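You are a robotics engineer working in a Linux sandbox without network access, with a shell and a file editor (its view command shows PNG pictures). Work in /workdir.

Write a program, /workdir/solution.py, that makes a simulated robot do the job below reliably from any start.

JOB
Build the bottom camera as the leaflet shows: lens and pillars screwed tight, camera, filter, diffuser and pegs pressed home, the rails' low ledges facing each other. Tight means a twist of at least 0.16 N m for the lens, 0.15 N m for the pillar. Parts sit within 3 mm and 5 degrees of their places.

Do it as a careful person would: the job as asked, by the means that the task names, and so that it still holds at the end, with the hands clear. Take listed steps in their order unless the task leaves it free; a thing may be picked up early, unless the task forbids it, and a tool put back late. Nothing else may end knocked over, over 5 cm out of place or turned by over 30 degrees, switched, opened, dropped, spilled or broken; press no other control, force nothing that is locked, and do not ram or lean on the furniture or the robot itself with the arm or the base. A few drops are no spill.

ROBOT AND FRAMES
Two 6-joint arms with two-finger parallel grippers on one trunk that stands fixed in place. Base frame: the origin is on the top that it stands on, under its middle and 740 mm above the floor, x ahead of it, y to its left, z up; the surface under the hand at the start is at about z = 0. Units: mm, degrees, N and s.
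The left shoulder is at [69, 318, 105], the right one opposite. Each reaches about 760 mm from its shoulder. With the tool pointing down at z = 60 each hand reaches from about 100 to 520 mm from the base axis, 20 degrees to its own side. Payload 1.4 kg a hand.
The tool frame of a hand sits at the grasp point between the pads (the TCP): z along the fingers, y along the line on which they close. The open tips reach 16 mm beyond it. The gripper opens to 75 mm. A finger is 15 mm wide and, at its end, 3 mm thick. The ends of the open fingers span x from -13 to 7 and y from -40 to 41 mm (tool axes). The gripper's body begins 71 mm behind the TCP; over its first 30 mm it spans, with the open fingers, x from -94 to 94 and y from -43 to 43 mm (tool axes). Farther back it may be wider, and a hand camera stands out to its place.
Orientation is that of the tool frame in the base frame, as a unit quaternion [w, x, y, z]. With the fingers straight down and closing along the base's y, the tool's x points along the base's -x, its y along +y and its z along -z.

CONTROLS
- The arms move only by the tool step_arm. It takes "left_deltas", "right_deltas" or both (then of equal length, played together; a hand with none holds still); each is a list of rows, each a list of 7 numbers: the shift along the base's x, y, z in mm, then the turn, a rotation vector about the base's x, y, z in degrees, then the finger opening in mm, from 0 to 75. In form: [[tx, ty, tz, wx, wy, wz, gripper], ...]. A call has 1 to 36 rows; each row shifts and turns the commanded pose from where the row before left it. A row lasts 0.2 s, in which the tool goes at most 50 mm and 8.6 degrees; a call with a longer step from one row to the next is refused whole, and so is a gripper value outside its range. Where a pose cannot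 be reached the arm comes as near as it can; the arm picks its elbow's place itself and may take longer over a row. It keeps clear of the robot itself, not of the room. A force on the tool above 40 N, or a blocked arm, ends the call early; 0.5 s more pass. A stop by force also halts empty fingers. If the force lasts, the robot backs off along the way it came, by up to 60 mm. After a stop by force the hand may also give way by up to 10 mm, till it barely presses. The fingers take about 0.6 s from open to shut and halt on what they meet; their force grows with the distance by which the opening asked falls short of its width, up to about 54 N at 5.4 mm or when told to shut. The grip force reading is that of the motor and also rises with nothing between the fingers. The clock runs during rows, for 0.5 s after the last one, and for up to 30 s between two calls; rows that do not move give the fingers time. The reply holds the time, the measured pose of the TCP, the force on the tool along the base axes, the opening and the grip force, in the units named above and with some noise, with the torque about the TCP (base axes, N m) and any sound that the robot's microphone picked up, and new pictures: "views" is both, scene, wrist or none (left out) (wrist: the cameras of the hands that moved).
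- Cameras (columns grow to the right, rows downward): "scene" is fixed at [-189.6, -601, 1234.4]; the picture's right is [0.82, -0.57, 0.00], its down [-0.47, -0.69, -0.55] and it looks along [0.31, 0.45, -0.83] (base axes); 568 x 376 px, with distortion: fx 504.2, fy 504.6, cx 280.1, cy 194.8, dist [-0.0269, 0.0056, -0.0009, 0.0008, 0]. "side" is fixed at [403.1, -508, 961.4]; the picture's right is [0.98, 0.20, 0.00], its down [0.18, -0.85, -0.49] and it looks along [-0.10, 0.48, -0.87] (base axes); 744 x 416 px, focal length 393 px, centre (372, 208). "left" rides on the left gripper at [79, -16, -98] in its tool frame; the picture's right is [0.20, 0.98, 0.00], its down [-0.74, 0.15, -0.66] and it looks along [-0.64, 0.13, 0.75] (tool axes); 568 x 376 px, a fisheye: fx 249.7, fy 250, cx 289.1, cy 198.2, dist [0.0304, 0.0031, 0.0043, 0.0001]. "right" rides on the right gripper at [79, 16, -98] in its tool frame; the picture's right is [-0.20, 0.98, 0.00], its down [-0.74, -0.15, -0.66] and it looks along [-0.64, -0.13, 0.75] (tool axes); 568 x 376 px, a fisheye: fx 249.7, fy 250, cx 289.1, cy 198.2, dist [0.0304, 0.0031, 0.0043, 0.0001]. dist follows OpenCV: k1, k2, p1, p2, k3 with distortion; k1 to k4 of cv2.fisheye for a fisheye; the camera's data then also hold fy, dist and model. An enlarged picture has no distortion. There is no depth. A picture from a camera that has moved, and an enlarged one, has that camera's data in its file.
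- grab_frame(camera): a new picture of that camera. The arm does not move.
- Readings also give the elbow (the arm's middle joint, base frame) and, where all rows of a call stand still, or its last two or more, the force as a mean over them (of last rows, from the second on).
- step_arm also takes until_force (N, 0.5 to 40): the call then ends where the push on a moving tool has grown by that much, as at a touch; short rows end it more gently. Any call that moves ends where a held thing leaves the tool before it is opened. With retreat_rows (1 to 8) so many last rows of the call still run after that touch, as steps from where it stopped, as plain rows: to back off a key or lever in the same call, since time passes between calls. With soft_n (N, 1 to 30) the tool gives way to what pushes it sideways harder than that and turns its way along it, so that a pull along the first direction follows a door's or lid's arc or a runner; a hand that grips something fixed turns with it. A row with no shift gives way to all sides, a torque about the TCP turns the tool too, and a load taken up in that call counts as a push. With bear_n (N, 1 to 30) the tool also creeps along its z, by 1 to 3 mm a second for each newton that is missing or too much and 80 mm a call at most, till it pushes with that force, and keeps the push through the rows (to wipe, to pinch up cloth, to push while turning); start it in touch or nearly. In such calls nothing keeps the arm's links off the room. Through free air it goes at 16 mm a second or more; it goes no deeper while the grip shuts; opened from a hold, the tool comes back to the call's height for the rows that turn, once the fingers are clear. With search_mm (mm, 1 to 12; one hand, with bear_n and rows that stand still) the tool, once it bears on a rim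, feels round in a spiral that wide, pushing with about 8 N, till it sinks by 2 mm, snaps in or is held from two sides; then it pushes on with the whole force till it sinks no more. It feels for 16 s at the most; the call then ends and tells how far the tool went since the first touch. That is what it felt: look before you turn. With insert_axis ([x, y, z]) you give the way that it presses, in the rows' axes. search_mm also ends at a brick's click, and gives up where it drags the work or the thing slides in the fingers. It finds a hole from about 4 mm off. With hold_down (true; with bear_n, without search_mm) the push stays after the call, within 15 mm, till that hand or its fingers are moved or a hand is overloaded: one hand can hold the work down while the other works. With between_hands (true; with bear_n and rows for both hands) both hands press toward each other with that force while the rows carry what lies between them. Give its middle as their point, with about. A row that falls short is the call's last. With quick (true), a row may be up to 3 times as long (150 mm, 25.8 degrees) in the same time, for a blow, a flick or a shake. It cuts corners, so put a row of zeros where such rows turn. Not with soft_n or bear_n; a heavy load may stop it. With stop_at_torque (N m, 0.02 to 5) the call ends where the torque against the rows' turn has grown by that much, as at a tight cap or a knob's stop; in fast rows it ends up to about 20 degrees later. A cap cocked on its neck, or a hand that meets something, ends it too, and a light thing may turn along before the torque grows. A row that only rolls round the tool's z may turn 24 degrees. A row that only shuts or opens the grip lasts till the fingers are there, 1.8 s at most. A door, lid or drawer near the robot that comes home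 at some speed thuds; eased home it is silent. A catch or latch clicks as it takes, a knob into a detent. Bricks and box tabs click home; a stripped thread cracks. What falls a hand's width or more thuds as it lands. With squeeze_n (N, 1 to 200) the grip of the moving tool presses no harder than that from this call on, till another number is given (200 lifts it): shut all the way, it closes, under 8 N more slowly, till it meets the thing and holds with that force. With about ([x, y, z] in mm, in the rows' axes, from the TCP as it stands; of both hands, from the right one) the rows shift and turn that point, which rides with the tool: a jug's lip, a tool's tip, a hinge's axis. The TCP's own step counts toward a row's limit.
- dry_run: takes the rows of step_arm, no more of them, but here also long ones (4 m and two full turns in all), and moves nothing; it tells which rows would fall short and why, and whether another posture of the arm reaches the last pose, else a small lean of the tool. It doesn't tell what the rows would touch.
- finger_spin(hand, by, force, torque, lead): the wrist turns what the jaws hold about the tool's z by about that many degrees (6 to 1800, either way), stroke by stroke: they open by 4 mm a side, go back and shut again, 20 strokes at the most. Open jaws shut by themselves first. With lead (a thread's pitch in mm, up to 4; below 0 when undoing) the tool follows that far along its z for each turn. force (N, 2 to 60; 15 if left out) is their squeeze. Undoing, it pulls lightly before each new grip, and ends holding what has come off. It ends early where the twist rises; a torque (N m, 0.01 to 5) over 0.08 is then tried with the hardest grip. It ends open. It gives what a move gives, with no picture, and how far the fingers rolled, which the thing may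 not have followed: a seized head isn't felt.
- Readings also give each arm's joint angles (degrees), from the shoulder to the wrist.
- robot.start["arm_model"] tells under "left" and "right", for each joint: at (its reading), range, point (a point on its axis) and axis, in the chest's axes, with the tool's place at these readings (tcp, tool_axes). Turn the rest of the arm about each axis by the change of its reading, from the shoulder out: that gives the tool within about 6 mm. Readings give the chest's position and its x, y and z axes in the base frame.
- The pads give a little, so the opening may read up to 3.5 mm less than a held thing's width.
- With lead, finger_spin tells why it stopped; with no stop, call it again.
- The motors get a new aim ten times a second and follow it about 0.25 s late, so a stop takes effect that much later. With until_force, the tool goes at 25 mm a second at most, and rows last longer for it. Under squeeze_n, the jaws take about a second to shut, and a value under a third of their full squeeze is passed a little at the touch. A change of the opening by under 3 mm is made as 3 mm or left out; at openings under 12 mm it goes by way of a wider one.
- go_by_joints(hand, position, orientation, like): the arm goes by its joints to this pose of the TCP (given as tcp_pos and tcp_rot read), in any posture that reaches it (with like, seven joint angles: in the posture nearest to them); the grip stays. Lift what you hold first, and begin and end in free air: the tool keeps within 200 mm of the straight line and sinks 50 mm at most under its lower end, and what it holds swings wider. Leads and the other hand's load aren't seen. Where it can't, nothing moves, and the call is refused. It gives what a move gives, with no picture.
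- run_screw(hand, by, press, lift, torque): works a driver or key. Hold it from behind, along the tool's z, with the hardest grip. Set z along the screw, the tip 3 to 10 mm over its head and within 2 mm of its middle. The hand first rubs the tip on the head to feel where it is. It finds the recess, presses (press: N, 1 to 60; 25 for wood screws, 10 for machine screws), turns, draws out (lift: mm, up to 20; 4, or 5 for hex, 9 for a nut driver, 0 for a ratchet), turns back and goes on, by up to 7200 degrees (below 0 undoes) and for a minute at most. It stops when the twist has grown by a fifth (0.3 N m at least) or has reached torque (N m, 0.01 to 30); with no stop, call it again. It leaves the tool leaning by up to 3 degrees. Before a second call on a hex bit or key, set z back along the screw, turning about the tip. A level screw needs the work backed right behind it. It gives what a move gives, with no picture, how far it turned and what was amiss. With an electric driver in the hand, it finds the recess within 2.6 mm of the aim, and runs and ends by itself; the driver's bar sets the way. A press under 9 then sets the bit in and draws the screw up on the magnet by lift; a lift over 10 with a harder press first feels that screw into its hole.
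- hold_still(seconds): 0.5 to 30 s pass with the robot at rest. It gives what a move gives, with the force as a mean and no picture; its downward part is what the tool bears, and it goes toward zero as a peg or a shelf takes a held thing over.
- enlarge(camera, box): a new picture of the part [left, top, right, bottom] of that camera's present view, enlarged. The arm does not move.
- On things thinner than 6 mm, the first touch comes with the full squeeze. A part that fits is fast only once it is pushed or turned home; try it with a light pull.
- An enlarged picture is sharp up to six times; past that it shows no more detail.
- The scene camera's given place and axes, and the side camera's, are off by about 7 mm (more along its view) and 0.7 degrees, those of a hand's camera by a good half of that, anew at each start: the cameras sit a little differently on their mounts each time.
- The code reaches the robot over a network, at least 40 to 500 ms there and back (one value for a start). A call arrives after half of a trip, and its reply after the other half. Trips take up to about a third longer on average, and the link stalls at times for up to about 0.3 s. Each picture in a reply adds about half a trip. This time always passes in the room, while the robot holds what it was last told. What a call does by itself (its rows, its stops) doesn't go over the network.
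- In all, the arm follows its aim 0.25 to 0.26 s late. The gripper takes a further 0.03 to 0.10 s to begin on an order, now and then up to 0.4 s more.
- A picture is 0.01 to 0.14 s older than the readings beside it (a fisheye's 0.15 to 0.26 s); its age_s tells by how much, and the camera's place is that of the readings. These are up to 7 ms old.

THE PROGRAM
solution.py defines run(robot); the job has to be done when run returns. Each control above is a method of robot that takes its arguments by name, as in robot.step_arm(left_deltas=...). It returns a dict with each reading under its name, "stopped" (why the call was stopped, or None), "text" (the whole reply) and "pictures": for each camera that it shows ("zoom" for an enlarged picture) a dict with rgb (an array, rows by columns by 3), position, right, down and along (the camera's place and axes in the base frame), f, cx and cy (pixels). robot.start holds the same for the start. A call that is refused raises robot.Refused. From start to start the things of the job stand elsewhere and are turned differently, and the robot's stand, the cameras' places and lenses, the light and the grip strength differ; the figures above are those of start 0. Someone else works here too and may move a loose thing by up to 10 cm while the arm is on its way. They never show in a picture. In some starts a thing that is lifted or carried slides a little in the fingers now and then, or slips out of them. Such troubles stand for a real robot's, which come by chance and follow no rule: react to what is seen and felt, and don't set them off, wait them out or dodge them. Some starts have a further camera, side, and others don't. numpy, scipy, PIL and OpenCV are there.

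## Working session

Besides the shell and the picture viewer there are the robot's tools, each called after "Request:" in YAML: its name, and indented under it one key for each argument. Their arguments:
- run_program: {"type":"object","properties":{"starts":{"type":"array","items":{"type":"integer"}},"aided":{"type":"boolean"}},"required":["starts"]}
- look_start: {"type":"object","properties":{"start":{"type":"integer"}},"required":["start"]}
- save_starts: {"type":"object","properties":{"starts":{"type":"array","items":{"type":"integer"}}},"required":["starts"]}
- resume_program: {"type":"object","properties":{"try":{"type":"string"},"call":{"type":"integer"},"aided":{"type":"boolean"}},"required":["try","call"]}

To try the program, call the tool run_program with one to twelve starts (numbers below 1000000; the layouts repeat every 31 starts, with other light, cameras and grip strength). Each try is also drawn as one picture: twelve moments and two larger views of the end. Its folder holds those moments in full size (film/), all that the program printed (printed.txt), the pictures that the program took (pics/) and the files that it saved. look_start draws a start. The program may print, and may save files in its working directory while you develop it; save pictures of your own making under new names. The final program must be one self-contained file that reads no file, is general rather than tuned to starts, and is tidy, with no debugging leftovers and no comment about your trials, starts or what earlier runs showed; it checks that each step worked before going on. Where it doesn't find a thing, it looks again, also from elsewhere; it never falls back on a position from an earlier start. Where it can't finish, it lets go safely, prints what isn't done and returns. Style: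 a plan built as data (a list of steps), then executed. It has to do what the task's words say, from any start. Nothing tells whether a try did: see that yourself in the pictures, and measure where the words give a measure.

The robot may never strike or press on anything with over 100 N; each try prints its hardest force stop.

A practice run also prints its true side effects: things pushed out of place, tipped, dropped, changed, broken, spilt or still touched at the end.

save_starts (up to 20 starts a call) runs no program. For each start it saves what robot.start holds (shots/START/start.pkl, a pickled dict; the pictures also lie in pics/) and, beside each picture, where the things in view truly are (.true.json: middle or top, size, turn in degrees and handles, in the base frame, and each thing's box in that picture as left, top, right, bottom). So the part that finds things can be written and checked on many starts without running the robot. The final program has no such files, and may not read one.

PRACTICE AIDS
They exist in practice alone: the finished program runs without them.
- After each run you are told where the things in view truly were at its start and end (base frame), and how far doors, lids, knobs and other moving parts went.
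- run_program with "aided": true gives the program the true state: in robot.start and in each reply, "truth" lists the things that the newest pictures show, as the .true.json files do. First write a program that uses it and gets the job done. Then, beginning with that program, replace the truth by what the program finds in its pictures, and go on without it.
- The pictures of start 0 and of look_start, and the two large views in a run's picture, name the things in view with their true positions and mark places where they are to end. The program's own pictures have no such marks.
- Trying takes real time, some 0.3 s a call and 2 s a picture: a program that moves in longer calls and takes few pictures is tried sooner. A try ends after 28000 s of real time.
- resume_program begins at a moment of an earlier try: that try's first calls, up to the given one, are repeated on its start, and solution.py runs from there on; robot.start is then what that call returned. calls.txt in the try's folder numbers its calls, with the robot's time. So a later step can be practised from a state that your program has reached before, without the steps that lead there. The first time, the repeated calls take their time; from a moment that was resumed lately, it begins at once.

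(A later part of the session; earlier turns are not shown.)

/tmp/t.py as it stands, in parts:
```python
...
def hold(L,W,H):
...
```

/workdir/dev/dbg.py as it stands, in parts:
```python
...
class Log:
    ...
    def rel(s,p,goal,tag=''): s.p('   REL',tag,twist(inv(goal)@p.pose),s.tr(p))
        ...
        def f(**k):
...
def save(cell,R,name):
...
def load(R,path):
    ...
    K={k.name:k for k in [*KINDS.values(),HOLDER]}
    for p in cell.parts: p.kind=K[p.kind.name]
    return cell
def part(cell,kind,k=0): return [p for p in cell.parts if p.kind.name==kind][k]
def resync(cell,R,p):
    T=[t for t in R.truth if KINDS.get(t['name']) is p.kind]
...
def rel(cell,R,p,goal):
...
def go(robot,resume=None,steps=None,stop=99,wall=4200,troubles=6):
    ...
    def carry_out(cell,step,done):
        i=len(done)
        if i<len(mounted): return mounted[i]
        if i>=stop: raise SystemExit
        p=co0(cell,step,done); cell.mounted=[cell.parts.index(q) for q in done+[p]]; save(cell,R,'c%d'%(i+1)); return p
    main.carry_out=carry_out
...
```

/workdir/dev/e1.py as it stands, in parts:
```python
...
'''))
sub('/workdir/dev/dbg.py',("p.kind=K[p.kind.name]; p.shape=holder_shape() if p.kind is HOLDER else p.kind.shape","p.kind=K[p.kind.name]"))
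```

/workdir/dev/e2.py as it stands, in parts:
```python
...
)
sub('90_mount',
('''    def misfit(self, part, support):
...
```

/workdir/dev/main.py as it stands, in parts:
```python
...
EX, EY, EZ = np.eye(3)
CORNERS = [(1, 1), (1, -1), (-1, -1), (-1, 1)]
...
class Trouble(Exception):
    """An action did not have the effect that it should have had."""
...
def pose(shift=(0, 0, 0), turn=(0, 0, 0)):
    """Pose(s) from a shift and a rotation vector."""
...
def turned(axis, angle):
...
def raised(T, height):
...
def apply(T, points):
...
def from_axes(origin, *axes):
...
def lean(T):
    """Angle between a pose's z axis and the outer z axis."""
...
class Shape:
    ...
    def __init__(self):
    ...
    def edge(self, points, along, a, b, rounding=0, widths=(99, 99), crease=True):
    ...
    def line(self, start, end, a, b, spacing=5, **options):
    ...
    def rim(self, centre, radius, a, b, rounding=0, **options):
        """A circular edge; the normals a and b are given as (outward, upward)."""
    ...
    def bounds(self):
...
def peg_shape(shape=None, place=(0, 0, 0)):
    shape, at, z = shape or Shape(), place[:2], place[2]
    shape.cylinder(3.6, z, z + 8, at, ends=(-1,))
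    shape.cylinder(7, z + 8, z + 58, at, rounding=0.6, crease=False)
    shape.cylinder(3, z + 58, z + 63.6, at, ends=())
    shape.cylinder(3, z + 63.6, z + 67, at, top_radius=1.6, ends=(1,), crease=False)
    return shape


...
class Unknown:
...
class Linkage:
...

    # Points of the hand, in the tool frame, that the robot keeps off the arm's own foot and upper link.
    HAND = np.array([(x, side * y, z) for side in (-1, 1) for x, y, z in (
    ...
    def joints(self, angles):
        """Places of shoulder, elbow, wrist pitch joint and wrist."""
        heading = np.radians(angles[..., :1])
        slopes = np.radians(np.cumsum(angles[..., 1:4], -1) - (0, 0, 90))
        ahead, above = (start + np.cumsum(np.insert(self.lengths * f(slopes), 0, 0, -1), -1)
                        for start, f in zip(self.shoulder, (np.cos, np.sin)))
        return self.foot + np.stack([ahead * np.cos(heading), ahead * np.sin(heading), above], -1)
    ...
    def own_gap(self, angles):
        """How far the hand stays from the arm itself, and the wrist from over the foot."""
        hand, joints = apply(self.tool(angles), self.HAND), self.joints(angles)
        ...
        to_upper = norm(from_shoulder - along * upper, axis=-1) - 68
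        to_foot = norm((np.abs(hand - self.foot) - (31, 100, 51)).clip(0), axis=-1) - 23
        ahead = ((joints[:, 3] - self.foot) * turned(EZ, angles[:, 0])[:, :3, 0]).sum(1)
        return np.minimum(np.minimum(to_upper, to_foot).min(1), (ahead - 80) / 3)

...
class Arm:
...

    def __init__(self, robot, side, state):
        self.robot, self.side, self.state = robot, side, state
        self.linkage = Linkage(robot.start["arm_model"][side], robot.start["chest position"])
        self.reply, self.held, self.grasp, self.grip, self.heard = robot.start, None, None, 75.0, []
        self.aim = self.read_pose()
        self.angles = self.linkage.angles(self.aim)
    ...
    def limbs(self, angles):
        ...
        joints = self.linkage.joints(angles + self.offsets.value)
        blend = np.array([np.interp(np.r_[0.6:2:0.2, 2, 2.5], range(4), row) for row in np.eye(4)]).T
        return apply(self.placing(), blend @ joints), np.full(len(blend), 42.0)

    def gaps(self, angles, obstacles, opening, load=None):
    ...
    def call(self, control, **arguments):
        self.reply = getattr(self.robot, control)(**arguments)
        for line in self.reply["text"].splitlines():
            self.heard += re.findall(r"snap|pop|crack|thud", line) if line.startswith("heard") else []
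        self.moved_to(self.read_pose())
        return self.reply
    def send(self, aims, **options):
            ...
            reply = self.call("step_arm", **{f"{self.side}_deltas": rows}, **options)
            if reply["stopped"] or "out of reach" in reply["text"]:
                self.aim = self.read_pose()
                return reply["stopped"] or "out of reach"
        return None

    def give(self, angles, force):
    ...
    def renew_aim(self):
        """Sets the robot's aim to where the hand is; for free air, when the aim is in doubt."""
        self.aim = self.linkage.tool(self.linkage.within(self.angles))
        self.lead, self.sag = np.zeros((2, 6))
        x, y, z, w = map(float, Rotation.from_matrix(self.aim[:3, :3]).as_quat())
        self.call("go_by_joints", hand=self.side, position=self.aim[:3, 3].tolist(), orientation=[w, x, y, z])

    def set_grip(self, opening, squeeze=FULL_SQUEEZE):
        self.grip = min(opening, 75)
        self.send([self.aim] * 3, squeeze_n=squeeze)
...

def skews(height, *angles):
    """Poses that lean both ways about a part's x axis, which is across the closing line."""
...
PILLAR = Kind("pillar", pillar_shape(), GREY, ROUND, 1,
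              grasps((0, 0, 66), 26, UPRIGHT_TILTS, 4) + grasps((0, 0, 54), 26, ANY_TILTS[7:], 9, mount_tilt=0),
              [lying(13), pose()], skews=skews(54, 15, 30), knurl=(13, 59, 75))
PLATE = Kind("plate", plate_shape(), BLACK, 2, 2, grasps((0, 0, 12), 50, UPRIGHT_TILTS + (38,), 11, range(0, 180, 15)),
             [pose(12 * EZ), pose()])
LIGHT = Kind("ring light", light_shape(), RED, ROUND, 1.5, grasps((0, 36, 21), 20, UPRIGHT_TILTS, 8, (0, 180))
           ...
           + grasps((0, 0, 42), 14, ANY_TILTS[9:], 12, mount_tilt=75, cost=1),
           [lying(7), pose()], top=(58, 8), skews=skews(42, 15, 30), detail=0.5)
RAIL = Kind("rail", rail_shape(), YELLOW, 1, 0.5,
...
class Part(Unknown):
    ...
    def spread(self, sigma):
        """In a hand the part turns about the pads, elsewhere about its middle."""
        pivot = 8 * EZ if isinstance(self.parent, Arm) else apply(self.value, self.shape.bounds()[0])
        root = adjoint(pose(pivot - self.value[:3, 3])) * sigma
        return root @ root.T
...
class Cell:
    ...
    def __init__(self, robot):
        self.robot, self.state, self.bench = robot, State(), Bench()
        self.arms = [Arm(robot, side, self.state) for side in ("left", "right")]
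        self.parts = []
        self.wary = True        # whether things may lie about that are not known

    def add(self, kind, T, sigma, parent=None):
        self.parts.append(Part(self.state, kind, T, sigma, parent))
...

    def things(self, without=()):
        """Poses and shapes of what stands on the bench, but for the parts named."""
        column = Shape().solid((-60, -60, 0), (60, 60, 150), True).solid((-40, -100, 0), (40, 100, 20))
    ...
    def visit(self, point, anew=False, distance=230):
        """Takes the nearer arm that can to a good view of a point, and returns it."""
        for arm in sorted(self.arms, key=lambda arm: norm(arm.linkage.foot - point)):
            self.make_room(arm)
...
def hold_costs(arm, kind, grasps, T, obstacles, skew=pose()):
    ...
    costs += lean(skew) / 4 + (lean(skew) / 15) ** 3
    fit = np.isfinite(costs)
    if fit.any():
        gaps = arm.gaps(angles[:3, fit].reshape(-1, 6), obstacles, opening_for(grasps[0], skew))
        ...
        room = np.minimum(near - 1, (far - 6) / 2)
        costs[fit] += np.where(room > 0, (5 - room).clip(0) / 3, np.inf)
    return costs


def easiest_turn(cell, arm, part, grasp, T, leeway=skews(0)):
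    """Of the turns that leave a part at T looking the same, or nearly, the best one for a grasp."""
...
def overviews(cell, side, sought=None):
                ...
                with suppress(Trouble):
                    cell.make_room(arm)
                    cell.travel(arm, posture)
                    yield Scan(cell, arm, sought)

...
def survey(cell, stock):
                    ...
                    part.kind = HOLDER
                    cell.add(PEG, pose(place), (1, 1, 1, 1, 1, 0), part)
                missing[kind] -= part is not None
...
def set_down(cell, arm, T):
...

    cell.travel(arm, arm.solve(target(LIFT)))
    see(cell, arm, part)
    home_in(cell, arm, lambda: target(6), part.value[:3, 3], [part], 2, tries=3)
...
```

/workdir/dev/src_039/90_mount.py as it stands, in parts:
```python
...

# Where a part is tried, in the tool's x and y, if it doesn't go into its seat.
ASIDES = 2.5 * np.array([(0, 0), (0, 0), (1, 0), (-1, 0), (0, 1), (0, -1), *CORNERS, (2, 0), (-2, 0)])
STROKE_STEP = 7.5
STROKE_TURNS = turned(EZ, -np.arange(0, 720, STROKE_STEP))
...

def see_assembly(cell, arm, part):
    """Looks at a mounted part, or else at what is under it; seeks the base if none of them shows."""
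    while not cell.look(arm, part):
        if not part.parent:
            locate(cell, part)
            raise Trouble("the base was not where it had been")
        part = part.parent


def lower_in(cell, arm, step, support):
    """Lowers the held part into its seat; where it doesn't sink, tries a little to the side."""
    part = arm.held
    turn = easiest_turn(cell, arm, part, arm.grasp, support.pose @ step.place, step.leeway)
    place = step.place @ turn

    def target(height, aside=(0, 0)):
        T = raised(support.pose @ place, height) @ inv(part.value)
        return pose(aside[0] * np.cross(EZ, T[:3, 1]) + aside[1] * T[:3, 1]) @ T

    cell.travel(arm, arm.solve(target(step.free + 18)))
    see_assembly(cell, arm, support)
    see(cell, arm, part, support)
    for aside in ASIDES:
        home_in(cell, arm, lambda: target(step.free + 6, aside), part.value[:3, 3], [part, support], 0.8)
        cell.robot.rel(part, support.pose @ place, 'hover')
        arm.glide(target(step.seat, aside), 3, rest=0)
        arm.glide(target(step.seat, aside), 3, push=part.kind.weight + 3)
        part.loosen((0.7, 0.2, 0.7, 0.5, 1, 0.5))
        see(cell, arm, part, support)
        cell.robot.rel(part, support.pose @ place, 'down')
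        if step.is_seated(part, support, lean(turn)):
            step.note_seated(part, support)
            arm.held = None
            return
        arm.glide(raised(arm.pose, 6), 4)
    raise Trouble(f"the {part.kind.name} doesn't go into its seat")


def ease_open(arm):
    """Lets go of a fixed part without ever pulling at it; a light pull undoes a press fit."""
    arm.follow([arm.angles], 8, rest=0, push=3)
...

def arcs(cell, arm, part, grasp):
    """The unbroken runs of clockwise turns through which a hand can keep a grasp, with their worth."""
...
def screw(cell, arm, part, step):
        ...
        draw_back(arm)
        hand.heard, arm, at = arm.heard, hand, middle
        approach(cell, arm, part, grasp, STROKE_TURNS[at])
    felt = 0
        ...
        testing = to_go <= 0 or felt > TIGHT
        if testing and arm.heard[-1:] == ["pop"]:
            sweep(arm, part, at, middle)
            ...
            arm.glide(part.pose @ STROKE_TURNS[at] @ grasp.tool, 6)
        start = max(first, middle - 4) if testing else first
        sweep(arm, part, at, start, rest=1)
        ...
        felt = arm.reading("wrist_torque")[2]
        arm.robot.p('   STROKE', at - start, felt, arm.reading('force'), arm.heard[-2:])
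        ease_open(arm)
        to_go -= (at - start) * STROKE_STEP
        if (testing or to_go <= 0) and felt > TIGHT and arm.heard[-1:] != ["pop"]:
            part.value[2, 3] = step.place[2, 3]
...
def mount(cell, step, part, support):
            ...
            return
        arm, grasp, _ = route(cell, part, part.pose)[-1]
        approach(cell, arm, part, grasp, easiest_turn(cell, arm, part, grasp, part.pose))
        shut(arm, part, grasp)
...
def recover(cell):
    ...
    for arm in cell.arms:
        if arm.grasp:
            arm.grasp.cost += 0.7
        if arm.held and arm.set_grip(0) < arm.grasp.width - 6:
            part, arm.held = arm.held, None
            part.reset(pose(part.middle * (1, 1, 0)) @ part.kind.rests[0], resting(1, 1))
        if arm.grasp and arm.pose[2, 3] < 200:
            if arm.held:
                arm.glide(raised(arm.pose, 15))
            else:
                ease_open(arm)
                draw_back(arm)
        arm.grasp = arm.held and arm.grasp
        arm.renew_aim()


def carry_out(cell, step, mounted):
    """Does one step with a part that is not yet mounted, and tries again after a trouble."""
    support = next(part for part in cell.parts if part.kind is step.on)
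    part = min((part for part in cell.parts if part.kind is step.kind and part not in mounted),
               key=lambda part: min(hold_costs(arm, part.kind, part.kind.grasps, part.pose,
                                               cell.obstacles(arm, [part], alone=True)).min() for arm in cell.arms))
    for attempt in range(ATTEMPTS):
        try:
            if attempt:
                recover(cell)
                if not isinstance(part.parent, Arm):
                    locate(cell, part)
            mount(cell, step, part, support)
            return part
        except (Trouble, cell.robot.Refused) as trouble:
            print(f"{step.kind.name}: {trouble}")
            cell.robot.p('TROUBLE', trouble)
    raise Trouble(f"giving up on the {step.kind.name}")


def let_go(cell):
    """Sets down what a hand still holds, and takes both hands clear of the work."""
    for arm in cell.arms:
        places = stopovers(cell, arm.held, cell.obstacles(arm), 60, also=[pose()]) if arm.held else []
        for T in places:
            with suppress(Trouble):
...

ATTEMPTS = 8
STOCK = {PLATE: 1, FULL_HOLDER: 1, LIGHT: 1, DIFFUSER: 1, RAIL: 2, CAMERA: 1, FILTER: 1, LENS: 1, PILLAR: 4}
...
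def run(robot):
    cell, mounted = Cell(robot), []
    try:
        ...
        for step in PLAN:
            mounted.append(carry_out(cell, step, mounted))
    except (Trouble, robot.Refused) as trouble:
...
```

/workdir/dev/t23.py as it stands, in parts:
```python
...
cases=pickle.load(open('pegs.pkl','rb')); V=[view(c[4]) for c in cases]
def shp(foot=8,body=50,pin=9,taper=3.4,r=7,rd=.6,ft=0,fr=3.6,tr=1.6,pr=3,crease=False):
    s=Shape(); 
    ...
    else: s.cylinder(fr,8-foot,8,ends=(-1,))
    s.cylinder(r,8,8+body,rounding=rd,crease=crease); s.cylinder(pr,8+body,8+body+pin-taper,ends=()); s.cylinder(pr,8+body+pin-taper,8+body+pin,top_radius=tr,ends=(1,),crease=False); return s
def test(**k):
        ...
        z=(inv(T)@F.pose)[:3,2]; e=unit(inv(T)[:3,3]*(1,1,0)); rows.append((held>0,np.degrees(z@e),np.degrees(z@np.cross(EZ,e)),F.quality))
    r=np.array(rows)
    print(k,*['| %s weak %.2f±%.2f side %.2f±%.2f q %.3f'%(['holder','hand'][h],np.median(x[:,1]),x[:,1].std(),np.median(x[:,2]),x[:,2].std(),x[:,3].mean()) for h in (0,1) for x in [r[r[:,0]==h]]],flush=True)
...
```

View /workdir/pics/m.png

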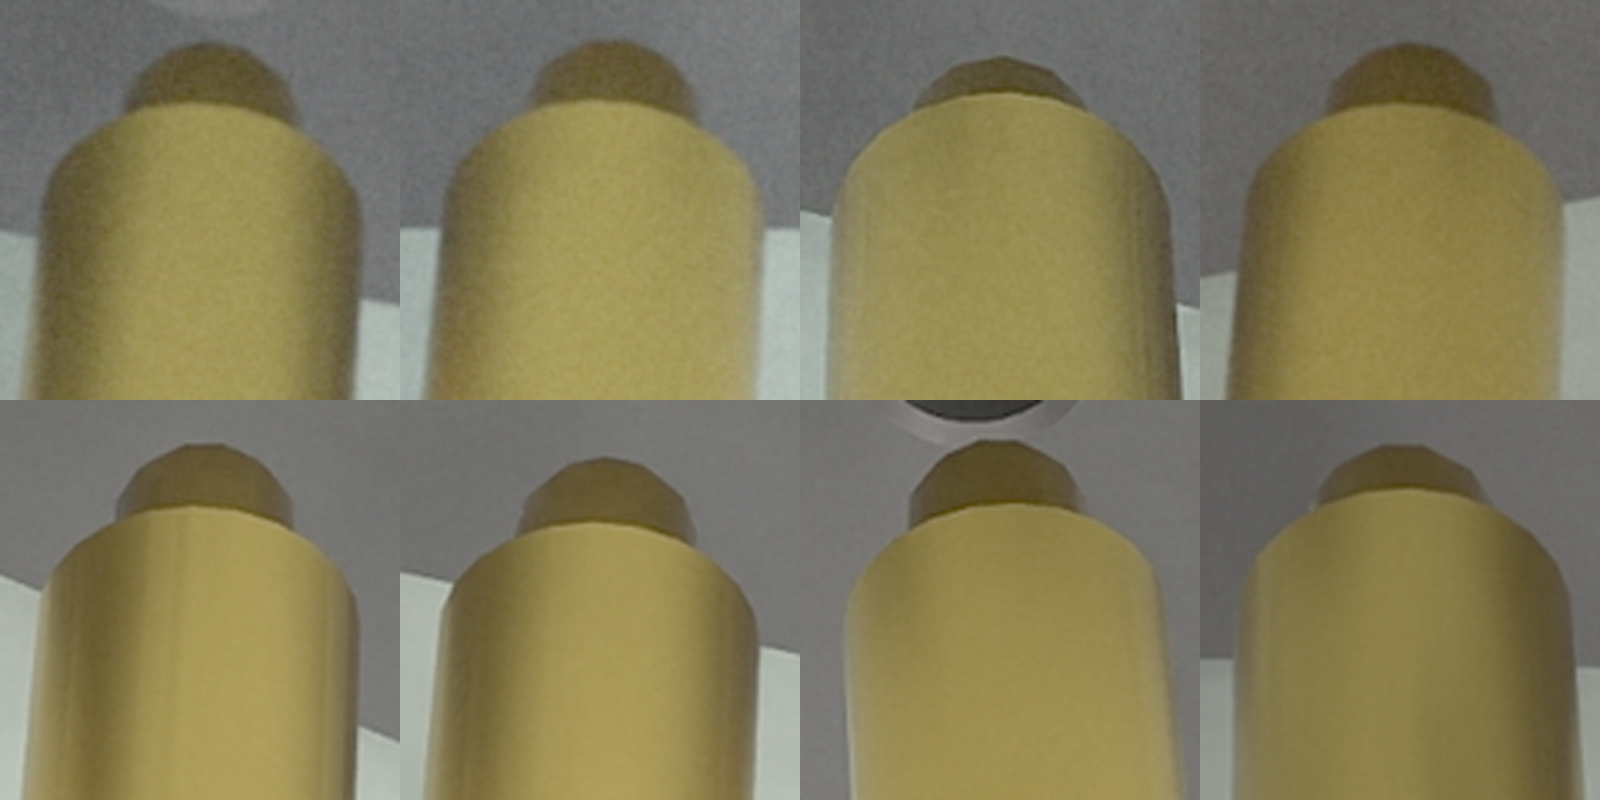

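```bash
cd /workdir/dev; python - <<'E'
s=open('t23.py').read()
s=s.replace("s.cylinder(r,8,8+body,rounding=rd,crease=crease);","s.cylinder(r,8,8+body,rounding=rd,crease=crease,ends=(1,)); s.rim((0,0,8),r,(1,0),(0,-1));").replace("def shp(foot=8,","def shp(dr=1.2,foot=8,").replace("fr-1.2","fr-dr")
s=s.replace("V=[view","cases=cases[::2]; V=[view")
open('t23.py','w').write(s)
E
(python t23.py "foot=7" "foot=7,body=50.4" "foot=8.5,ft=1.5,dr=1,body=50.4" "foot=8,ft=1,dr=.8,body=50.4" "foot=8.5,ft=2,dr=1.2,fr=3.9,body=50.4" "foot=7,body=50.4,pin=8.8" > o1.txt &  python t23.py "foot=7,crease=True,body=50.4"  "foot=7,crease=True,body=50,pin=9.3,rd=.3" "foot=7,body=50,pin=9.3,rd=.3"  "foot=7,body=50.4,rd=.3" "foot=6.7,body=50.4,fr=3.8" "foot=7,body=50.4,r=7.05" > o2.txt; wait); cat o1.txt o2.txt
```

```text
{'foot': 7} | holder weak -0.54±0.27 side -0.01±0.09 q 0.990 | hand weak -0.82±0.82 side -0.00±0.15 q 0.968
{'foot': 7, 'body': 50.4} | holder weak -0.34±0.35 side -0.01±0.10 q 0.990 | hand weak -0.41±0.83 side 0.01±0.15 q 0.971
{'foot': 8.5, 'ft': 1.5, 'dr': 1, 'body': 50.4} | holder weak -0.34±0.35 side -0.01±0.10 q 0.990 | hand weak -0.12±0.77 side -0.00±0.15 q 0.968
{'foot': 8, 'ft': 1, 'dr': 0.8, 'body': 50.4} | holder weak -0.34±0.34 side -0.01±0.10 q 0.990 | hand weak -0.45±0.86 side -0.00±0.15 q 0.979
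{'foot': 8.5, 'ft': 2, 'dr': 1.2, 'fr': 3.9, 'body': 50.4} | holder weak -0.34±0.35 side -0.01±0.10 q 0.990 | hand weak 0.02±0.75 side -0.00±0.15 q 0.967
{'foot': 7, 'body': 50.4, 'pin': 8.8} | holder weak -1.00±0.56 side -0.01±0.10 q 0.975 | hand weak -0.65±0.85 side -0.00±0.15 q 0.963
{'foot': 7, 'crease': True, 'body': 50.4} | holder weak -1.07±0.34 side -0.01±0.10 q 0.953 | hand weak -0.78±0.79 side -0.01±0.15 q 0.954
{'foot': 7, 'crease': True, 'body': 50, 'pin': 9.3, 'rd': 0.3} | holder weak 0.72±0.73 side -0.01±0.09 q 0.955 | hand weak -0.68±1.01 side 0.00±0.15 q 0.937
{'foot': 7, 'body': 50, 'pin': 9.3, 'rd': 0.3} | holder weak 0.07±0.36 side -0.01±0.09 q 0.989 | hand weak -0.47±0.82 side 0.00±0.15 q 0.965
{'foot': 7, 'body': 50.4, 'rd': 0.3} | holder weak -0.91±0.40 side -0.02±0.10 q 0.979 | hand weak -0.42±0.84 side 0.01±0.15 q 0.962
{'foot': 6.7, 'body': 50.4, 'fr': 3.8} | holder weak -0.34±0.35 side -0.01±0.10 q 0.990 | hand weak -0.39±0.83 side -0.01±0.15 q 0.966
{'foot': 7, 'body': 50.4, 'r': 7.05} | holder weak -0.58±0.37 side -0.01±0.10 q 0.989 | hand weak -0.71±0.92 side 0.00±0.15 q 0.965
```

```bash
cd /workdir/dev; sed -i 's/cases=cases\[::2\]; //; s/^    r=np.array(rows)/    r=np.array(rows); [print(k0,np.array([x[1] for x,c in zip(rows,cases) if c[:2]==k0 and not c[3]]),np.array([x[1] for x,c in zip(rows,cases) if c[:2]==k0 and c[3]])) for k0 in dict.fromkeys(c[:2] for c in cases)]/' t23.py; python t23.py "foot=8.5,ft=1.5,dr=1,body=50.3,pin=9.15"; grep -h "REL hover" ../runs/039_start{0,10,12,15,37,4}/log.txt | grep -E "peg" | cut -c1-150
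```

```text
(0, 10) [0.   0.09 0.18 0.32] [-0.38  2.77 -0.23]
(0, 11) [ 0.18  0.25  0.2  -0.18  0.02] [-0.43  3.4  -0.47]
(0, 12) [-0.13  0.08  0.31  0.49] [-0.58  0.35  0.29]
(0, 13) [-0.08 -0.06 -0.2   0.38] [-0.86  2.09  0.09]
(10, 10) [0.26 0.47 0.46 0.42 0.3  1.16 0.99] [-0.36  1.22  0.04]
(10, 11) [0.19 0.37 0.36 0.78 1.03 1.17] [-0.18  1.67 -0.33]
(10, 12) [0.08 0.13 0.21 0.42 0.42 0.68] [0.15 1.14 0.37]
(10, 13) [0.22 0.33 0.47 0.66 0.89] [0.08 2.88 0.44]
(12, 10) [-0.03  0.12  0.28  0.71] [-0.27  0.67 -0.28]
(12, 11) [-0.03 -0.01  0.17  0.48] [-0.41  1.41 -0.58]
(12, 12) [ 0.23 -0.08  0.27  0.71  0.96] [-0.05  3.67  0.04]
(12, 13) [0.12 0.11 0.13 1.   0.96 0.89] [-0.07  1.73  0.73]
(15, 10) [0.15 0.34 0.54 0.99 0.85] [-0.16  1.82 -0.36]
(15, 11) [0.15 0.13 0.22 0.58] [-0.31  2.62 -0.27]
(15, 12) [0.09 0.32 0.44 0.39] [-0.28  0.47  0.36]
(15, 13) [0.28 0.11 0.25 0.76 0.81] [0.   2.11 0.49]
(37, 10) [0.18 0.33 0.37 0.55 0.78 0.82] [-0.2   1.39 -0.06]
(37, 11) [ 0.41 -0.22  0.48  0.65  1.57] [0.25 2.13 1.26]
(37, 12) [-0.02 -0.01 -0.03  0.05  0.67] [-0.67  2.57 -0.14]
(37, 13) [0.09 0.08 0.24 0.42 0.64 0.77] [-0.43  2.11  0.12]
(4, 10) [0.45 0.49 0.4  0.33] [-0.2   0.35  0.17]
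(4, 11) [0.29 0.64 0.07] [-0.22  0.52 -0.04]
(4, 12) [ 0.45 -0.15  0.11  0.04 -0.12] [-0.25  1.48  0.23]
{'foot': 8.5, 'ft': 1.5, 'dr': 1, 'body': 50.3, 'pin': 9.15} | holder weak 0.31±0.34 side -0.00±0.09 q 0.988 | hand weak 0.12±1.07 side -0.03±0.19 q 0.953
[1036 2556]    REL hover [-0.17  0.37 12.04  0.01 -0.1  -0.06] peg [346, 66, 138] yaw -120 tilt 2 z [104, 172]
[1072 2624]    REL hover [-0.73  0.13 14.75 -0.11  0.19 -0.21] peg [347, 65, 125] yaw -120 tilt 2 z [91, 159]
[1104 2686]    REL hover [ 0.15  0.22 13.58  0.03 -0.04  0.3 ] peg [292, 193, 138] yaw -135 tilt 2 z [105, 172]
[1135 2744]    REL hover [ 0.16  0.21 12.86 -0.08  0.27 -0.21] peg [347, 193, 139] yaw -107 tilt 3 z [105, 172]
[937 2640]    REL hover [-0.63 -0.48 14.34  0.06  0.22  0.22] peg [352, -330, 139] yaw -102 tilt 2 z [105, 173]
[974 2727]    REL hover [ 0.19 -0.16 15.69  0.07  0.03 -0.2 ] peg [297, -331, 140] yaw -162 tilt 3 z [106, 174]
[1008 2800]    REL hover [-0.32 -0.42 13.6   0.06 -0.15 -0.  ] peg [297, -331, 125] yaw -161 tilt 2 z [91, 159]
[1041 2868]    REL hover [-0.65 -0.47 15.    0.03  0.19  0.07] peg [346, -201, 140] yaw -102 tilt 1 z [106, 173]
[1050 2801]    REL hover [ 0.43  0.42 13.83 -0.2   0.27  0.22] peg [256, -28, 139] yaw -155 tilt 2 z [105, 173]
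[1082 2871]    REL hover [-0.05  0.64 13.85 -0.12 -0.03 -0.07] peg [250, -84, 139] yaw -140 tilt 2 z [105, 173]
[1126 2965]    REL hover [ 3.28  1.1  14.44 -0.26 -0.14  0.21] peg [123, -74, 140] yaw 176 tilt 0 z [107, 174]
[1164 3044]    REL hover [-0.3   0.63 14.76 -0.1  -0.    0.01] peg [123, -73, 125] yaw 175 tilt 0 z [91, 158]
[1033 2572]    REL hover [ 0.22 -0.39 13.56 -0.24 -0.04  0.03] peg [374, 118, 139] yaw -120 tilt 2 z [105, 173]
[1071 2644]    REL hover [ 0.12 -0.7  14.36 -0.07  0.03 -0.05] peg [376, 118, 125] yaw -120 tilt 1 z [91, 159]
[1107 2715]    REL hover [ 1.1  -0.2  13.69 -0.01 -0.05 -0.15] peg [292, 228, 138] yaw -136 tilt 2 z [104, 171]
[1139 2772]    REL hover [ 0.24 -0.3  13.15 -0.22  0.13 -0.11] peg [345, 242, 138] yaw -107 tilt 1 z [104, 171]
[1095 2732]    REL hover [-0.69  0.57 14.48 -0.09 -0.04 -0.01] peg [375, -351, 139] yaw -135 tilt 2 z [105, 173]
[1128 2802]    REL hover [ 0.32 -0.02 14.01 -0.1  -0.27  0.08] peg [322, -336, 138] yaw -151 tilt 1 z [105, 172]
[1162 2868]    REL hover [ 0.31 -0.12 14.47  0.09 -0.06 -0.11] peg [322, -335, 125] yaw -151 tilt 0 z [91, 158]
[1196 2930]    REL hover [-0.    0.17 12.27  0.09  0.19 -0.01] peg [409, -228, 137] yaw -152 tilt 0 z [103, 171]
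[896 2232]    REL hover [ 0.43 -0.02 13.37  0.06  0.08 -0.19] peg [381, -355, 139] yaw -160 tilt 0 z [105, 172]
[906 2247]    REL hover [ 0.    0.81 12.82 -0.    0.06  0.25] peg [381, -354, 138] yaw -160 tilt 1 z [105, 172]
[932 2288]    REL hover [ 0.49 -0.18 13.4  -0.3   0.25  0.25] peg [381, -355, 125] yaw -161 tilt 1 z [91, 158]
[938 2297]    REL hover [ 0.02 -0.06 12.88  0.22  0.24 -0.03] peg [381, -355, 125] yaw -161 tilt 1 z [91, 158]
[972 2354]    REL hover [-0.16 -0.44 13.87 -0.09  0.    0.19] peg [347, -220, 139] yaw -100 tilt 1 z [105, 173]
[1053 2511]    REL hover [ 0.22 -0.21 13.17  0.21 -0.06 -0.3 ] peg [402, -230, 139] yaw -78 tilt 0 z [105, 172]
```

```bash
cd /workdir/dev; cat > f1.py <<'E'
from sub import sub
sub('2_shape',
('''    shape.cylinder(3.6, z, z + 8, at, ends=(-1,))
    shape.cylinder(7, z + 8, z + 58, at, rounding=0.6, crease=False)
    shape.cylinder(3, z + 58, z + 63.6, at, ends=())
    shape.cylinder(3, z + 63.6, z + 67, at, top_radius=1.6, ends=(1,), crease=False)
''','''    shape.cylinder(2.6, z - 0.5, z + 1, at, top_radius=3.6, ends=(-1,))
    shape.cylinder(3.6, z + 1, z + 8, at, ends=())
    shape.cylinder(7, z + 8, z + 58.3, at, ends=(1,), rounding=0.6, crease=False)
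    shape.rim((*at, z + 8), 7, (1, 0), (0, -1))
    shape.cylinder(3, z + 58.3, z + 64, at, ends=())
    shape.cylinder(3, z + 64, z + 67.4, at, top_radius=1.6, ends=(1,), crease=False)
'''))
sub('4_arm',
("keeps off the arm's own foot and upper link.","keeps off the arms' feet and the upper link."),
('''"""How far the hand stays from the arm itself, and the wrist from over the foot."""''',
 '''"""How far the hand stays from the arm itself and from the other's foot, and the wrist from over the foot."""'''),
('''        to_foot = norm((np.abs(hand - self.foot) - (31, 100, 51)).clip(0), axis=-1) - 23
''','''        to_feet = [norm((np.abs(hand - self.foot * (1, side, 1)) - (31, 100, 51)).clip(0), axis=-1) - margin
                   for side, margin in ((1, 23), (-1, 38))]
'''),
("np.minimum(np.minimum(to_upper, to_foot).min(1), (ahead - 80) / 3)","np.minimum(np.min([to_upper, *to_feet], (0, 2)), (ahead - 80) / 3)"),
('''        """Places of shoulder, elbow, wrist pitch joint and wrist."""
        heading = np.radians(angles[..., :1])
        slopes = np.radians(np.cumsum(angles[..., 1:4], -1) - (0, 0, 90))
        ahead, above = (start + np.cumsum(np.insert(self.lengths * f(slopes), 0, 0, -1), -1)
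''','''        """Places of shoulder, elbow, wrist pitch joint, wrist, and of the motor ahead of the wrist."""
        heading, lengths = np.radians(angles[..., :1]), np.r_[self.lengths, 60]
        slopes = np.radians(np.cumsum(angles[..., 1:4], -1)[..., [0, 1, 2, 2]] - (0, 0, 90, 0))
        ahead, above = (start + np.cumsum(np.insert(lengths * f(slopes), 0, 0, -1), -1)
'''),
('''        blend = np.array([np.interp(np.r_[0.6:2:0.2, 2, 2.5], range(4), row) for row in np.eye(4)]).T
        return apply(self.placing(), blend @ joints), np.full(len(blend), 42.0)
''','''        along = np.r_[0.6:2:0.2, 2, 2.5, 3.5, 4]
        blend = np.array([np.interp(along, range(5), row) for row in np.eye(5)]).T
        return apply(self.placing(), blend @ joints), np.where(along < 3, 42.0, 35.0)
'''),
('''    def __init__(self, robot, side, state):
        self.robot, self.side, self.state = robot, side, state
''','''    def __init__(self, cell, side):
        robot, state = cell.robot, cell.state
        self.cell, self.robot, self.side = cell, robot, side
'''),
('''self.reply, self.held, self.grasp, self.grip, self.heard = robot.start, None, None, 75.0, []
''','''self.reply, self.held, self.grasp, self.grip = robot.start, None, None, 75.0
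        self.shunned = np.zeros((0, 6))     # postures in which something went wrong
'''),
('''        for line in self.reply["text"].splitlines():
            self.heard += re.findall(r"snap|pop|crack|thud", line) if line.startswith("heard") else []
''','''        for sound in re.findall("snap|pop", " ".join(re.findall("(?m)^heard.*", self.reply["text"]))):
            self.cell.loose = max(0, self.cell.loose + (1 if sound == "pop" else -1))
'''),
('''            if reply["stopped"] or "out of reach" in reply["text"]:
                self.aim = self.read_pose()
                return reply["stopped"] or "out of reach"
        return None
''','''            fault = re.search(r"leant on something|short by (?!0\\.0 mm)[^)]*", reply["text"])
            if reply["stopped"] or fault:
                self.aim = self.read_pose()
                return reply["stopped"] or fault[0]
            if "out of reach" in reply["text"]:     # only the turn fell short; the robot keeps the place
                self.aim = from_axes(self.aim[:3, 3], *self.read_pose()[:3, :3].T)
        return None
'''),
('''        self.aim = self.linkage.tool(self.linkage.within(self.angles))
        self.lead, self.sag = np.zeros((2, 6))
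        x, y, z, w = map(float, Rotation.from_matrix(self.aim[:3, :3]).as_quat())
        self.call("go_by_joints", hand=self.side, position=self.aim[:3, 3].tolist(), orientation=[w, x, y, z])
''','''        aim = self.linkage.tool(self.linkage.within(self.angles))
        self.lead, self.sag = np.zeros((2, 6))
        x, y, z, w = map(float, Rotation.from_matrix(aim[:3, :3]).as_quat())
        with suppress(self.robot.Refused):
            self.call("go_by_joints", hand=self.side, position=aim[:3, 3].tolist(), orientation=[w, x, y, z])
            self.aim = aim
'''))
sub('5_parts',
('''def skews(height''','''def collar_grasps():
    """Grasps of the plate, the better the more of the base the hand's camera sees past its edge."""
    found = grasps((0, 0, 12), 50, UPRIGHT_TILTS + (38,), 11, range(0, 180, 15))
    for grasp in found:
        overhang = (np.abs(apply(grasp.tool, np.array([79, 0, -98]))[:2]) - (84, 66)).max()
        grasp.cost += np.clip(15 - overhang, 0, 20) / 10
    return found


def skews(height'''),
('''BLACK, 2, 2, grasps((0, 0, 12), 50, UPRIGHT_TILTS + (38,), 11, range(0, 180, 15)),
             [pose(12 * EZ), pose()])''','''BLACK, 2, 2, collar_grasps(), [pose(12 * EZ), pose()])'''),
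('''ANY_TILTS[7:], 9, mount_tilt=0),
''','''ANY_TILTS[7:], 9, mount_tilt=0)
              + grasps((0, 0, 54), 26, (40, 55, 75, 105, 125), 12.5, mount_tilt=0, cost=2),
'''),
("top=(58, 8), ",""),
('''        """In a hand the part turns about the pads, elsewhere about its middle."""
        pivot = 8 * EZ if isinstance(self.parent, Arm) else apply(self.value, self.shape.bounds()[0])
''','''        """In a hand the part turns about the pads, in a seat about its foot, else about its middle."""
        pivot = self.value[:3, 3] if self.parent else apply(self.value, self.shape.bounds()[0])
        pivot = 8 * EZ if isinstance(self.parent, Arm) else pivot
'''))
sub('6_world',
('''        self.arms = [Arm(robot, side, self.state) for side in ("left", "right")]
''','''        self.arms = [Arm(self, side) for side in ("left", "right")]
'''),
('''may lie about that are not known
''','''may lie about that are not known
        self.loose = 0          # press fits that are still to snap, or were heard to pop
'''),
('''    def things(self, without=()):
''','''    def the(self, kind):
        return next(part for part in self.parts if part.kind is kind)

    def things(self, without=()):
'''),
('''"""Takes the nearer arm that can to a good view of a point, and returns it."""
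        for arm in sorted(self.arms, key=lambda arm: norm(arm.linkage.foot - point)):''',
'''"""Takes an arm to a good view of a point, if it can the nearer empty one, and returns it."""
        for arm in sorted(self.arms, key=lambda arm: (bool(arm.held), norm(arm.linkage.foot - point))):'''))
sub('70_route',
('''    fit = np.isfinite(costs)
''','''    costs += 2 * np.exp(-(norm(np.nan_to_num(angles[0, :, :, None]) - arm.shunned, axis=-1) / 25) ** 2).sum(-1)
    fit = np.isfinite(costs)
'''),
('''        costs[fit] += np.where(room > 0, (5 - room).clip(0) / 3, np.inf)
''','''        costs[fit] += np.where((near > -1) & (far > 3), (5 - room).clip(0) / 3 - 6 * room.clip(None, 0), np.inf)
'''),
('''def easiest_turn(''','''def best_hold(cell, part, grasps):
    """The least cost at which a part can be held where it is, with the arm and the grasp for it."""
    holds = [(costs.min(), arm, grasp) for arm in cell.arms for grasp, costs in zip(
        grasps, hold_costs(arm, part.kind, grasps, part.pose, cell.obstacles(arm, [part], alone=True)))]
    return min(holds, key=lambda hold: hold[0])


def easiest_turn('''))
sub('75_find',("(1, 1, 1, 1, 1, 0), part)","(1, 1, 1.5, 0.3, 0.3, 0), part)"))
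sub('8_hand',
('''    cell.travel(arm, arm.solve(target(LIFT)))
''','''    cell.make_room(arm)
    cell.travel(arm, arm.solve(target(LIFT)))
'''))
s=open('src/90_mount.py').read()
def between(a,b): i=s.index(a); return s[i:s.index(b,i)]
sub('90_mount',
('''# Where a part is tried, in the tool's x and y, if it doesn't go into its seat.
ASIDES = 2.5 * np.array([(0, 0), (0, 0), (1, 0), (-1, 0), (0, 1), (0, -1), *CORNERS, (2, 0), (-2, 0)])
''','''# Where a part is tried if it doesn't go into its seat: along the tool's x and y, and turned.
ASIDES = [(0, 0, 0), (0, 0, 0), (2, 0, 0), (-2, 0, 0), (0, 2, 0), (0, -2, 0), (0, 0, 1.3), (0, 0, -1.3),
          *((2.5 * a, 2.5 * b, 0) for a, b in CORNERS), (4.5, 0, 0), (-4.5, 0, 0)]
'''),
(between('def see_assembly','def arcs'),'''def see_assembly(cell, arm, part):
    """Looks at a mounted part, or else at what is under it, and tells whether any of them shows."""
    return part and (cell.look(arm, part) or see_assembly(cell, arm, part.parent))


def lower_in(cell, arm, step, support):
    """Lowers the held part into its seat; where it doesn't sink, tries a little to the side."""
    part = arm.held
    turn = easiest_turn(cell, arm, part, arm.grasp, support.pose @ step.place, step.leeway)

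    def target(height, aside=ASIDES[0]):
        T = raised(support.pose @ step.place @ turned(EZ, aside[2]) @ turn, height) @ inv(part.value)
        return pose(aside[0] * np.cross(EZ, T[:3, 1]) + aside[1] * T[:3, 1]) @ T

    def hover():
        cell.make_room(arm)
        cell.travel(arm, arm.solve(target(step.free + 18)))

    hover()
    if not see_assembly(cell, arm, support):
        locate(cell, cell.the(BASE))
        hover()
    see(cell, arm, part, support)
    for aside in ASIDES:
        home_in(cell, arm, lambda: target(step.free + 6, aside), part.value[:3, 3], [part, support], 0.8)
        cell.robot.rel(part, support.pose @ step.place @ turn, 'hover')
        arm.glide(target(step.seat, aside), 3, rest=0)
        arm.glide(target(step.seat, aside), 3, push=part.kind.weight + 3)
        part.loosen((0.7, 0.2, 0.7, 0.5, 1, 0.5))
        see(cell, arm, part, support)
        cell.robot.rel(part, support.pose @ step.place @ turn, 'down')
        # A peg sinks too little to see whether it is in its hole, so it stays in the hand until it snaps.
        if step.is_seated(part, support, lean(turn)) and (part.kind is not PEG or bear_down(cell, arm, step.seat)):
            step.note_seated(part, support)
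            arm.held = None
            return
        arm.glide(target(step.free + 7, aside), 4)
    raise Trouble(f"the {part.kind.name} doesn't go into its seat")


def ease_open(arm):
    """Lets go of a fixed part without ever pulling at it; a light pull undoes a press fit."""
    arm.follow([arm.angles], 8, rest=0, push=3)
    arm.set_grip(arm.grasp.width + PLAY)


def bear_down(cell, arm, way, forces=(10, 16, 22, 27, 31, 34)):
    """Pushes ever harder until a snap is heard, and tells whether it was.

    Then it eases off, straight up but for the way that the part has sunk."""
    posture, sunk, loose = arm.angles.copy(), arm.solve(raised(arm.pose, -way)), cell.loose
    if not loose:
        return True
    for force in forces:
        arm.follow([posture], 5, push=force)
        arm.robot.p('   PUSH', force, arm.reading('force'), arm.pose[:3, 3], cell.loose)
        if cell.loose < loose:
            break
    arm.follow([sunk], 5, push=min(force - 5, 12))
    arm.robot.p('   EASED', arm.reading('force'), arm.pose[:3, 3], cell.loose)
    return cell.loose < loose


def press_top(cell, arm, part):
    """Presses on a part with the fingertips; the open hand is round the part before, and over it after."""
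    height, opening = part.kind.top
    around = inv(part.pose) @ arm.pose
    tips = around.copy()
    tips[:3, 3] = height * EZ - tips[:3, :3] @ (1, 0, 14)
    arm.glide(raised(part.pose @ pose((0, 0, tips[2, 3] - around[2, 3])) @ around, 10), 8)
    arm.set_grip(opening)
    see(cell, arm, part)
    home_in(cell, arm, lambda: raised(part.pose @ tips, 7), 14 * EZ, [part], 1.2, rise=6, tries=4)
    arm.glide(part.pose @ tips, 3)
    bear_down(cell, arm, 0, (16, 24, 31, 36, 40))
    arm.glide(raised(part.pose @ tips, 8), 6)


def press(cell, arm, part, step):
    """Presses a part home in the grip, and if it doesn't snap so, on its top where that is free."""
    snapped = bear_down(cell, arm, part.value[2, 3] - step.place[2, 3])
    arm.set_grip(arm.grasp.width + PLAY)
    part.value[2, 3] = step.place[2, 3]
    is_covered = any(other.parent and other.middle[2] > part.middle[2] for other in cell.parts)
    if not snapped and part.kind.top and not is_covered:
        press_top(cell, arm, part)


'''),
('''        hand.heard, arm, at = arm.heard, hand, middle
''','''        arm, at = hand, middle
'''),
(between('        if testing and arm.heard','        start = max('),''),
("arm.heard[-2:])","cell.loose)"),
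(''' and felt > TIGHT and arm.heard[-1:] != ["pop"]:''',''' and felt > TIGHT:'''),
('''        arm, grasp, _ = route(cell, part, part.pose)[-1]
''','''        _, arm, grasp = best_hold(cell, part, [grasp for grasp in part.kind.grasps if grasp.mounts])
'''),
(between("        if arm.grasp:\n            arm.grasp.cost",'def let_go'),'''        if arm.grasp:
            arm.grasp.cost += 0.5
            arm.shunned = np.vstack([arm.shunned, arm.angles])
        if arm.held and arm.set_grip(0) < arm.grasp.width - 6:
            part, arm.held = arm.held, None
            part.reset(pose(part.middle * (1, 1, 0)) @ part.kind.rests[0], resting(1, 1))
        with suppress(Trouble, cell.robot.Refused):
            if arm.held and arm.pose[2, 3] < 200:
                arm.glide(raised(arm.pose, 15))
            elif arm.grasp and arm.pose[2, 3] < 200:
                ease_open(arm)
                draw_back(arm)
        arm.grasp = arm.held and arm.grasp
        arm.renew_aim()


def persist(cell, step, part, attempts):
    """Mounts a part, trying again after a trouble, and tells whether that worked."""
    for attempt in range(attempts):
        try:
            if attempt and not isinstance(part.parent, Arm):
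                locate(cell, part)
            mount(cell, step, part, cell.the(step.on))
            return True
        except (Trouble, cell.robot.Refused) as trouble:
            print(f"{step.kind.name}: {trouble}")
            cell.robot.p('TROUBLE', trouble)
            recover(cell)
    return False


def carry_out(cell, step, mounted):
    """Does a step with a part that is not yet mounted, then presses again whatever has come loose."""
    part = min((part for part in cell.parts if part.kind is step.kind and part not in mounted),
               key=lambda part: best_hold(cell, part, part.kind.grasps)[0])
    cell.loose += step.fix is press
    if not persist(cell, step, part, ATTEMPTS):
        raise Trouble(f"giving up on the {step.kind.name}")
    mounted[part] = step
    for suspect in 2 * list(reversed(mounted)):
        if cell.loose and mounted[suspect].fix is press:
            persist(cell, mounted[suspect], suspect, 2)
    if cell.loose:
        print(f"After the {step.kind.name}, a press fit was not heard to snap home; it may be loose.")
        cell.loose = 0


'''),
("ATTEMPTS = 8","ATTEMPTS = 12"),
("cell, mounted = Cell(robot), []","cell, mounted = Cell(robot), {}"),
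("            mounted.append(carry_out(cell, step, mounted))","            carry_out(cell, step, mounted)"))
sub('/workdir/dev/dbg.py',
("    for p in cell.parts: p.kind=K[p.kind.name]\n","    for p in cell.parts: p.kind=K[p.kind.name]\n    cell.__dict__.setdefault('loose',0)\n    for a in cell.arms: a.cell=cell; a.__dict__.setdefault('shunned',np.zeros((0,6)))\n"),
("        if i<len(mounted): return mounted[i]\n","        if i<len(mounted): done[mounted[i]]=step; return\n"),
("p=co0(cell,step,done); cell.mounted=[cell.parts.index(q) for q in done+[p]]; save(cell,R,'c%d'%(i+1)); return p","co0(cell,step,done); cell.mounted=[cell.parts.index(q) for q in done]; save(cell,R,'c%d'%(i+1))"))
E
python f1.py && cat > build.py <<'E'
import glob,sys,re
src=''.join(open(f).read() for f in sorted(glob.glob('/workdir/dev/src/[0-9]*.py'))).rstrip()+'\n'
open('/workdir/dev/main.py','w').write(src)
open('/workdir/dev/final.py','w').write(''.join(l for l in src.splitlines(True) if not re.search(r'robot\.(p|rel)\(|route\.cost =',l)))
E
python build.py; (python t2.py 0 1 2 3 4 5 6 7 > o1.txt & python t2.py 8 9 10 11 12 13 14 15 > o2.txt; wait); cat o1.txt o2.txt; python t19.py | head -8; python t20.py | cut -c1-60
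```

```text
0 26 cam1:0 len2:14a232/0 fil1:2 pil2:9a225/0 pil2:8a232/0 pil2:11a240/0 pil2:8a232/0 pla1:2 rin1:6 dif1:3 peg1:2 peg1:2 peg1:2 rai1:6 rai2:14
1 30 cam1:0 len3:17a240/0 fil1:3 pil2:9a240/0 pil2:8a157/20 pil2:9a45/9 pil2:9a240/0 pla1:1 rin1:5 dif1:3 peg1:2 peg1:2 peg1:3 rai1:7 rai1:7
2 34 cam1:0 len3:17a232/0 fil1:3 pil2:9a232/0 pil2:9a240/0 pil2:9a240/0 pil3:14a232/0 pla1:1 rin1:7 dif2:7 peg1:2 peg1:2 peg1:3 rai1:13 rai1:15
3 38 cam1:1 len3:15a240/0 fil1:3 pil2:8a240/0 pil2:9a247/0 pil2:8a240/0 pil2:15a232/0 pla1:2 rin1:5 dif1:3 peg1:2 peg1:3 peg1:3 rai1:6 rai1:12
4 42 cam1:0 len3:16a232/0 pil2:12a240/0 pil3:13a232/0 pil2:8a232/0 pil3:13a240/0 pla1:1 rin1:3 dif1:2 peg1:3 peg1:2 peg1:2 peg1:2 rai1:12 rai1:13
5 47 cam1:0 len3:16a232/0 fil1:2 pil2:9a232/0 pil3:14a225/9 pil2:13a232/0 pil3:18a232/0 pla1:1 rin1:4 dif1:2 peg1:2 peg1:3 peg1:4 rai1:8 rai1:6
6 45 cam1:4 len2:10a232/0 fil1:2 pil2:9a232/0 pil2:9a232/0 pil3:14a232/0 pil2:9a240/0 pla1:1 rin1:3 dif2:10 peg1:3 peg1:3 peg1:2 rai2:17 raiFAIL(-+)
7 16 cam1:2 len3:15a232/0 fil1:2 pil2:9a232/0 pil2:8a232/0 pil2:10a232/0 pil2:11a202/9 pla1:1 rin1:6 dif1:3 peg1:3 peg1:2 peg1:2 rai1:6 rai1:6
8 42 cam1:5 len3:14a232/0 fil1:2 pil2:8a232/0 pil3:13a247/0 pil3:15a240/0 pil2:15a232/0 pla1:1 rin1:3 dif1:2 peg1:7 peg1:5 peg1:2 rai1:7 rai1:6
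9 36 cam1:0 len3:14a262/9 fil1:3 pil2:12a30/30 pil2:8a247/0 pil3:15a240/0 pil3:17a240/0 pla1:2 rin1:4 dif1:2 peg1:5 peg1:3 peg1:4 rai2:12 rai2:14
10 34 cam1:0 len2:12a232/0 fil2:9 pil2:12a232/0 pil2:9a240/0 pil2:10a240/0 pil2:10a232/0 pla1:1 rin1:3 dif2:10 peg1:4 peg1:3 peg1:3 rai1:12 rai1:15
11 75 cam1:0 len3:30a232/0 fil1:2 pil3:13a232/0 pil2:11a232/0 pil3:15a225/0 pil3:19a195/9 pla1:1 rin2:12 dif2:12 peg1:2 peg1:2 peg1:2 rai1:5 rai1:6
12 34 cam1:0 len2:11a240/0 fil1:3 pil2:11a172/20 pil3:13a135/20 pil2:8a232/0 pil2:10a232/0 pla1:1 rin1:3 dif1:2 peg1:3 peg1:3 peg1:3 rai1:9 rai1:12
13 41 cam1:5 len3:18a247/0 fil1:2 pil3:13a232/0 pil2:9a247/0 pil3:13a247/0 pil2:14a232/0 pla1:1 rin1:6 dif1:2 peg1:6 peg1:4 peg1:3 rai1:12 rai2:17
14 28 cam1:1 len3:15a232/0 fil1:3 pil2:10a232/0 pil2:8a232/0 pil2:10a232/0 pil3:15a150/20 pla1:2 rin1:5 dif1:2 peg1:5 peg1:5 peg1:2 rai1:6 rai2:15
15 30 cam1:0 len2:11a232/0 fil1:2 pil2:10a232/0 pil2:9a232/0 pil3:15a240/0 pil2:25a232/0 pla2:6 rin2:8 dif2:7 peg1:2 peg1:2 peg1:2 rai1:6 rai2:15
[ 650.06  169.66   13.02  105.28   36.36 -105.33] [613.47 140.96  13.04] leaflet [ 511.54 -150.85    0.      0.      0.     -3.31] base [ 300.44 -154.1     0.05   -0.08    0.11   87.51]
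base [ 300. -154.   13.]; plate [ 247. -389.   23.]; peg holder [447. 127.   7.]; peg [447.  52.  39.]; peg [447. 102.  39.]; peg [447. 153.  39.]; peg [448. 202.  39.]; ring light [ 249. -574.   14.]; diffuser [ 538. -479.    8.]; rail [ 406. -364.    8.]; rail [328. -18.   8.]; camera [ 300. -154.   37.]; filter [ 300. -154.  102.]; lens [ 301. -154.   79.]; pillar [358. -84.  60.]; pillar [248. -79.  61.]; pillar [613. 141.  13.]; pillar [ 351. -230.   61.]; left [ inf  inf  inf  inf  inf  inf  inf  inf  inf  inf 12.1  inf 10.8  inf  8.9  inf  inf  inf  inf  inf  inf  inf  inf  inf  inf  inf  inf  inf]
right [inf inf inf inf inf inf inf inf inf inf inf inf inf inf inf inf inf inf inf inf inf inf inf inf inf inf inf inf]
left [inf inf inf inf inf inf inf 1.4 inf 1.4 inf 1.2 inf 1.  inf inf inf inf inf inf inf inf inf 3.4 3.2 inf inf inf]
right [0.  0.3 0.4 0.7 0.8 1.3 1.4 2.  2.  2.4 2.2 2.6 2.4 3.  2.7 inf inf inf inf inf inf inf inf 4.  4.6 inf inf inf]
[ 64.96 301.99  -1.89   0.31  -1.03   0.3 ] [ 0.   -1.01  0.2  -0.32 -1.79 -1.3 ]
8 40 0 13 44.7 [-0.1  4.4 -2.5] [ 3.2 -0.6 11.3] [-25.  48. -68.  59.  38. -55.] [ 0.71  0.34 -0.62]
8 40 0 14 56.0 [-4.4  7.  10.2] [3.5 3.8 4.4] [-23.  54. -84.  80.  32. -60.] [ 0.8   0.22 -0.56]
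[322.6  243.88 102.42] [263.99 252.31  74.06]
358 [  46.   83. -110.   53.   24.  -35.] gap [30.] filter t
360 [  46.   83. -110.   53.   25.  -35.] gap [30.] filter t
361 [  46.   85. -107.   47.   25.  -36.] gap [30.] filter t
363 [ -20.   98. -131.   25.  -53.  -68.] gap [6.] filter to
364 [ -17.   96. -132.   24.  -53.  -74.] gap [-10.] filter 
366 [ -18.   93. -135.   31.  -54.  -76.] gap [-8.] filter t
368 [ -16.   91. -135.   28.  -54.  -74.] gap [-11.] filter 
370 [ -17.   91. -135.   29.  -54.  -74.] gap [-11.] filter 
372 [ -17.   89. -135.   30.  -55.  -73.] gap [-12.] filter 
```

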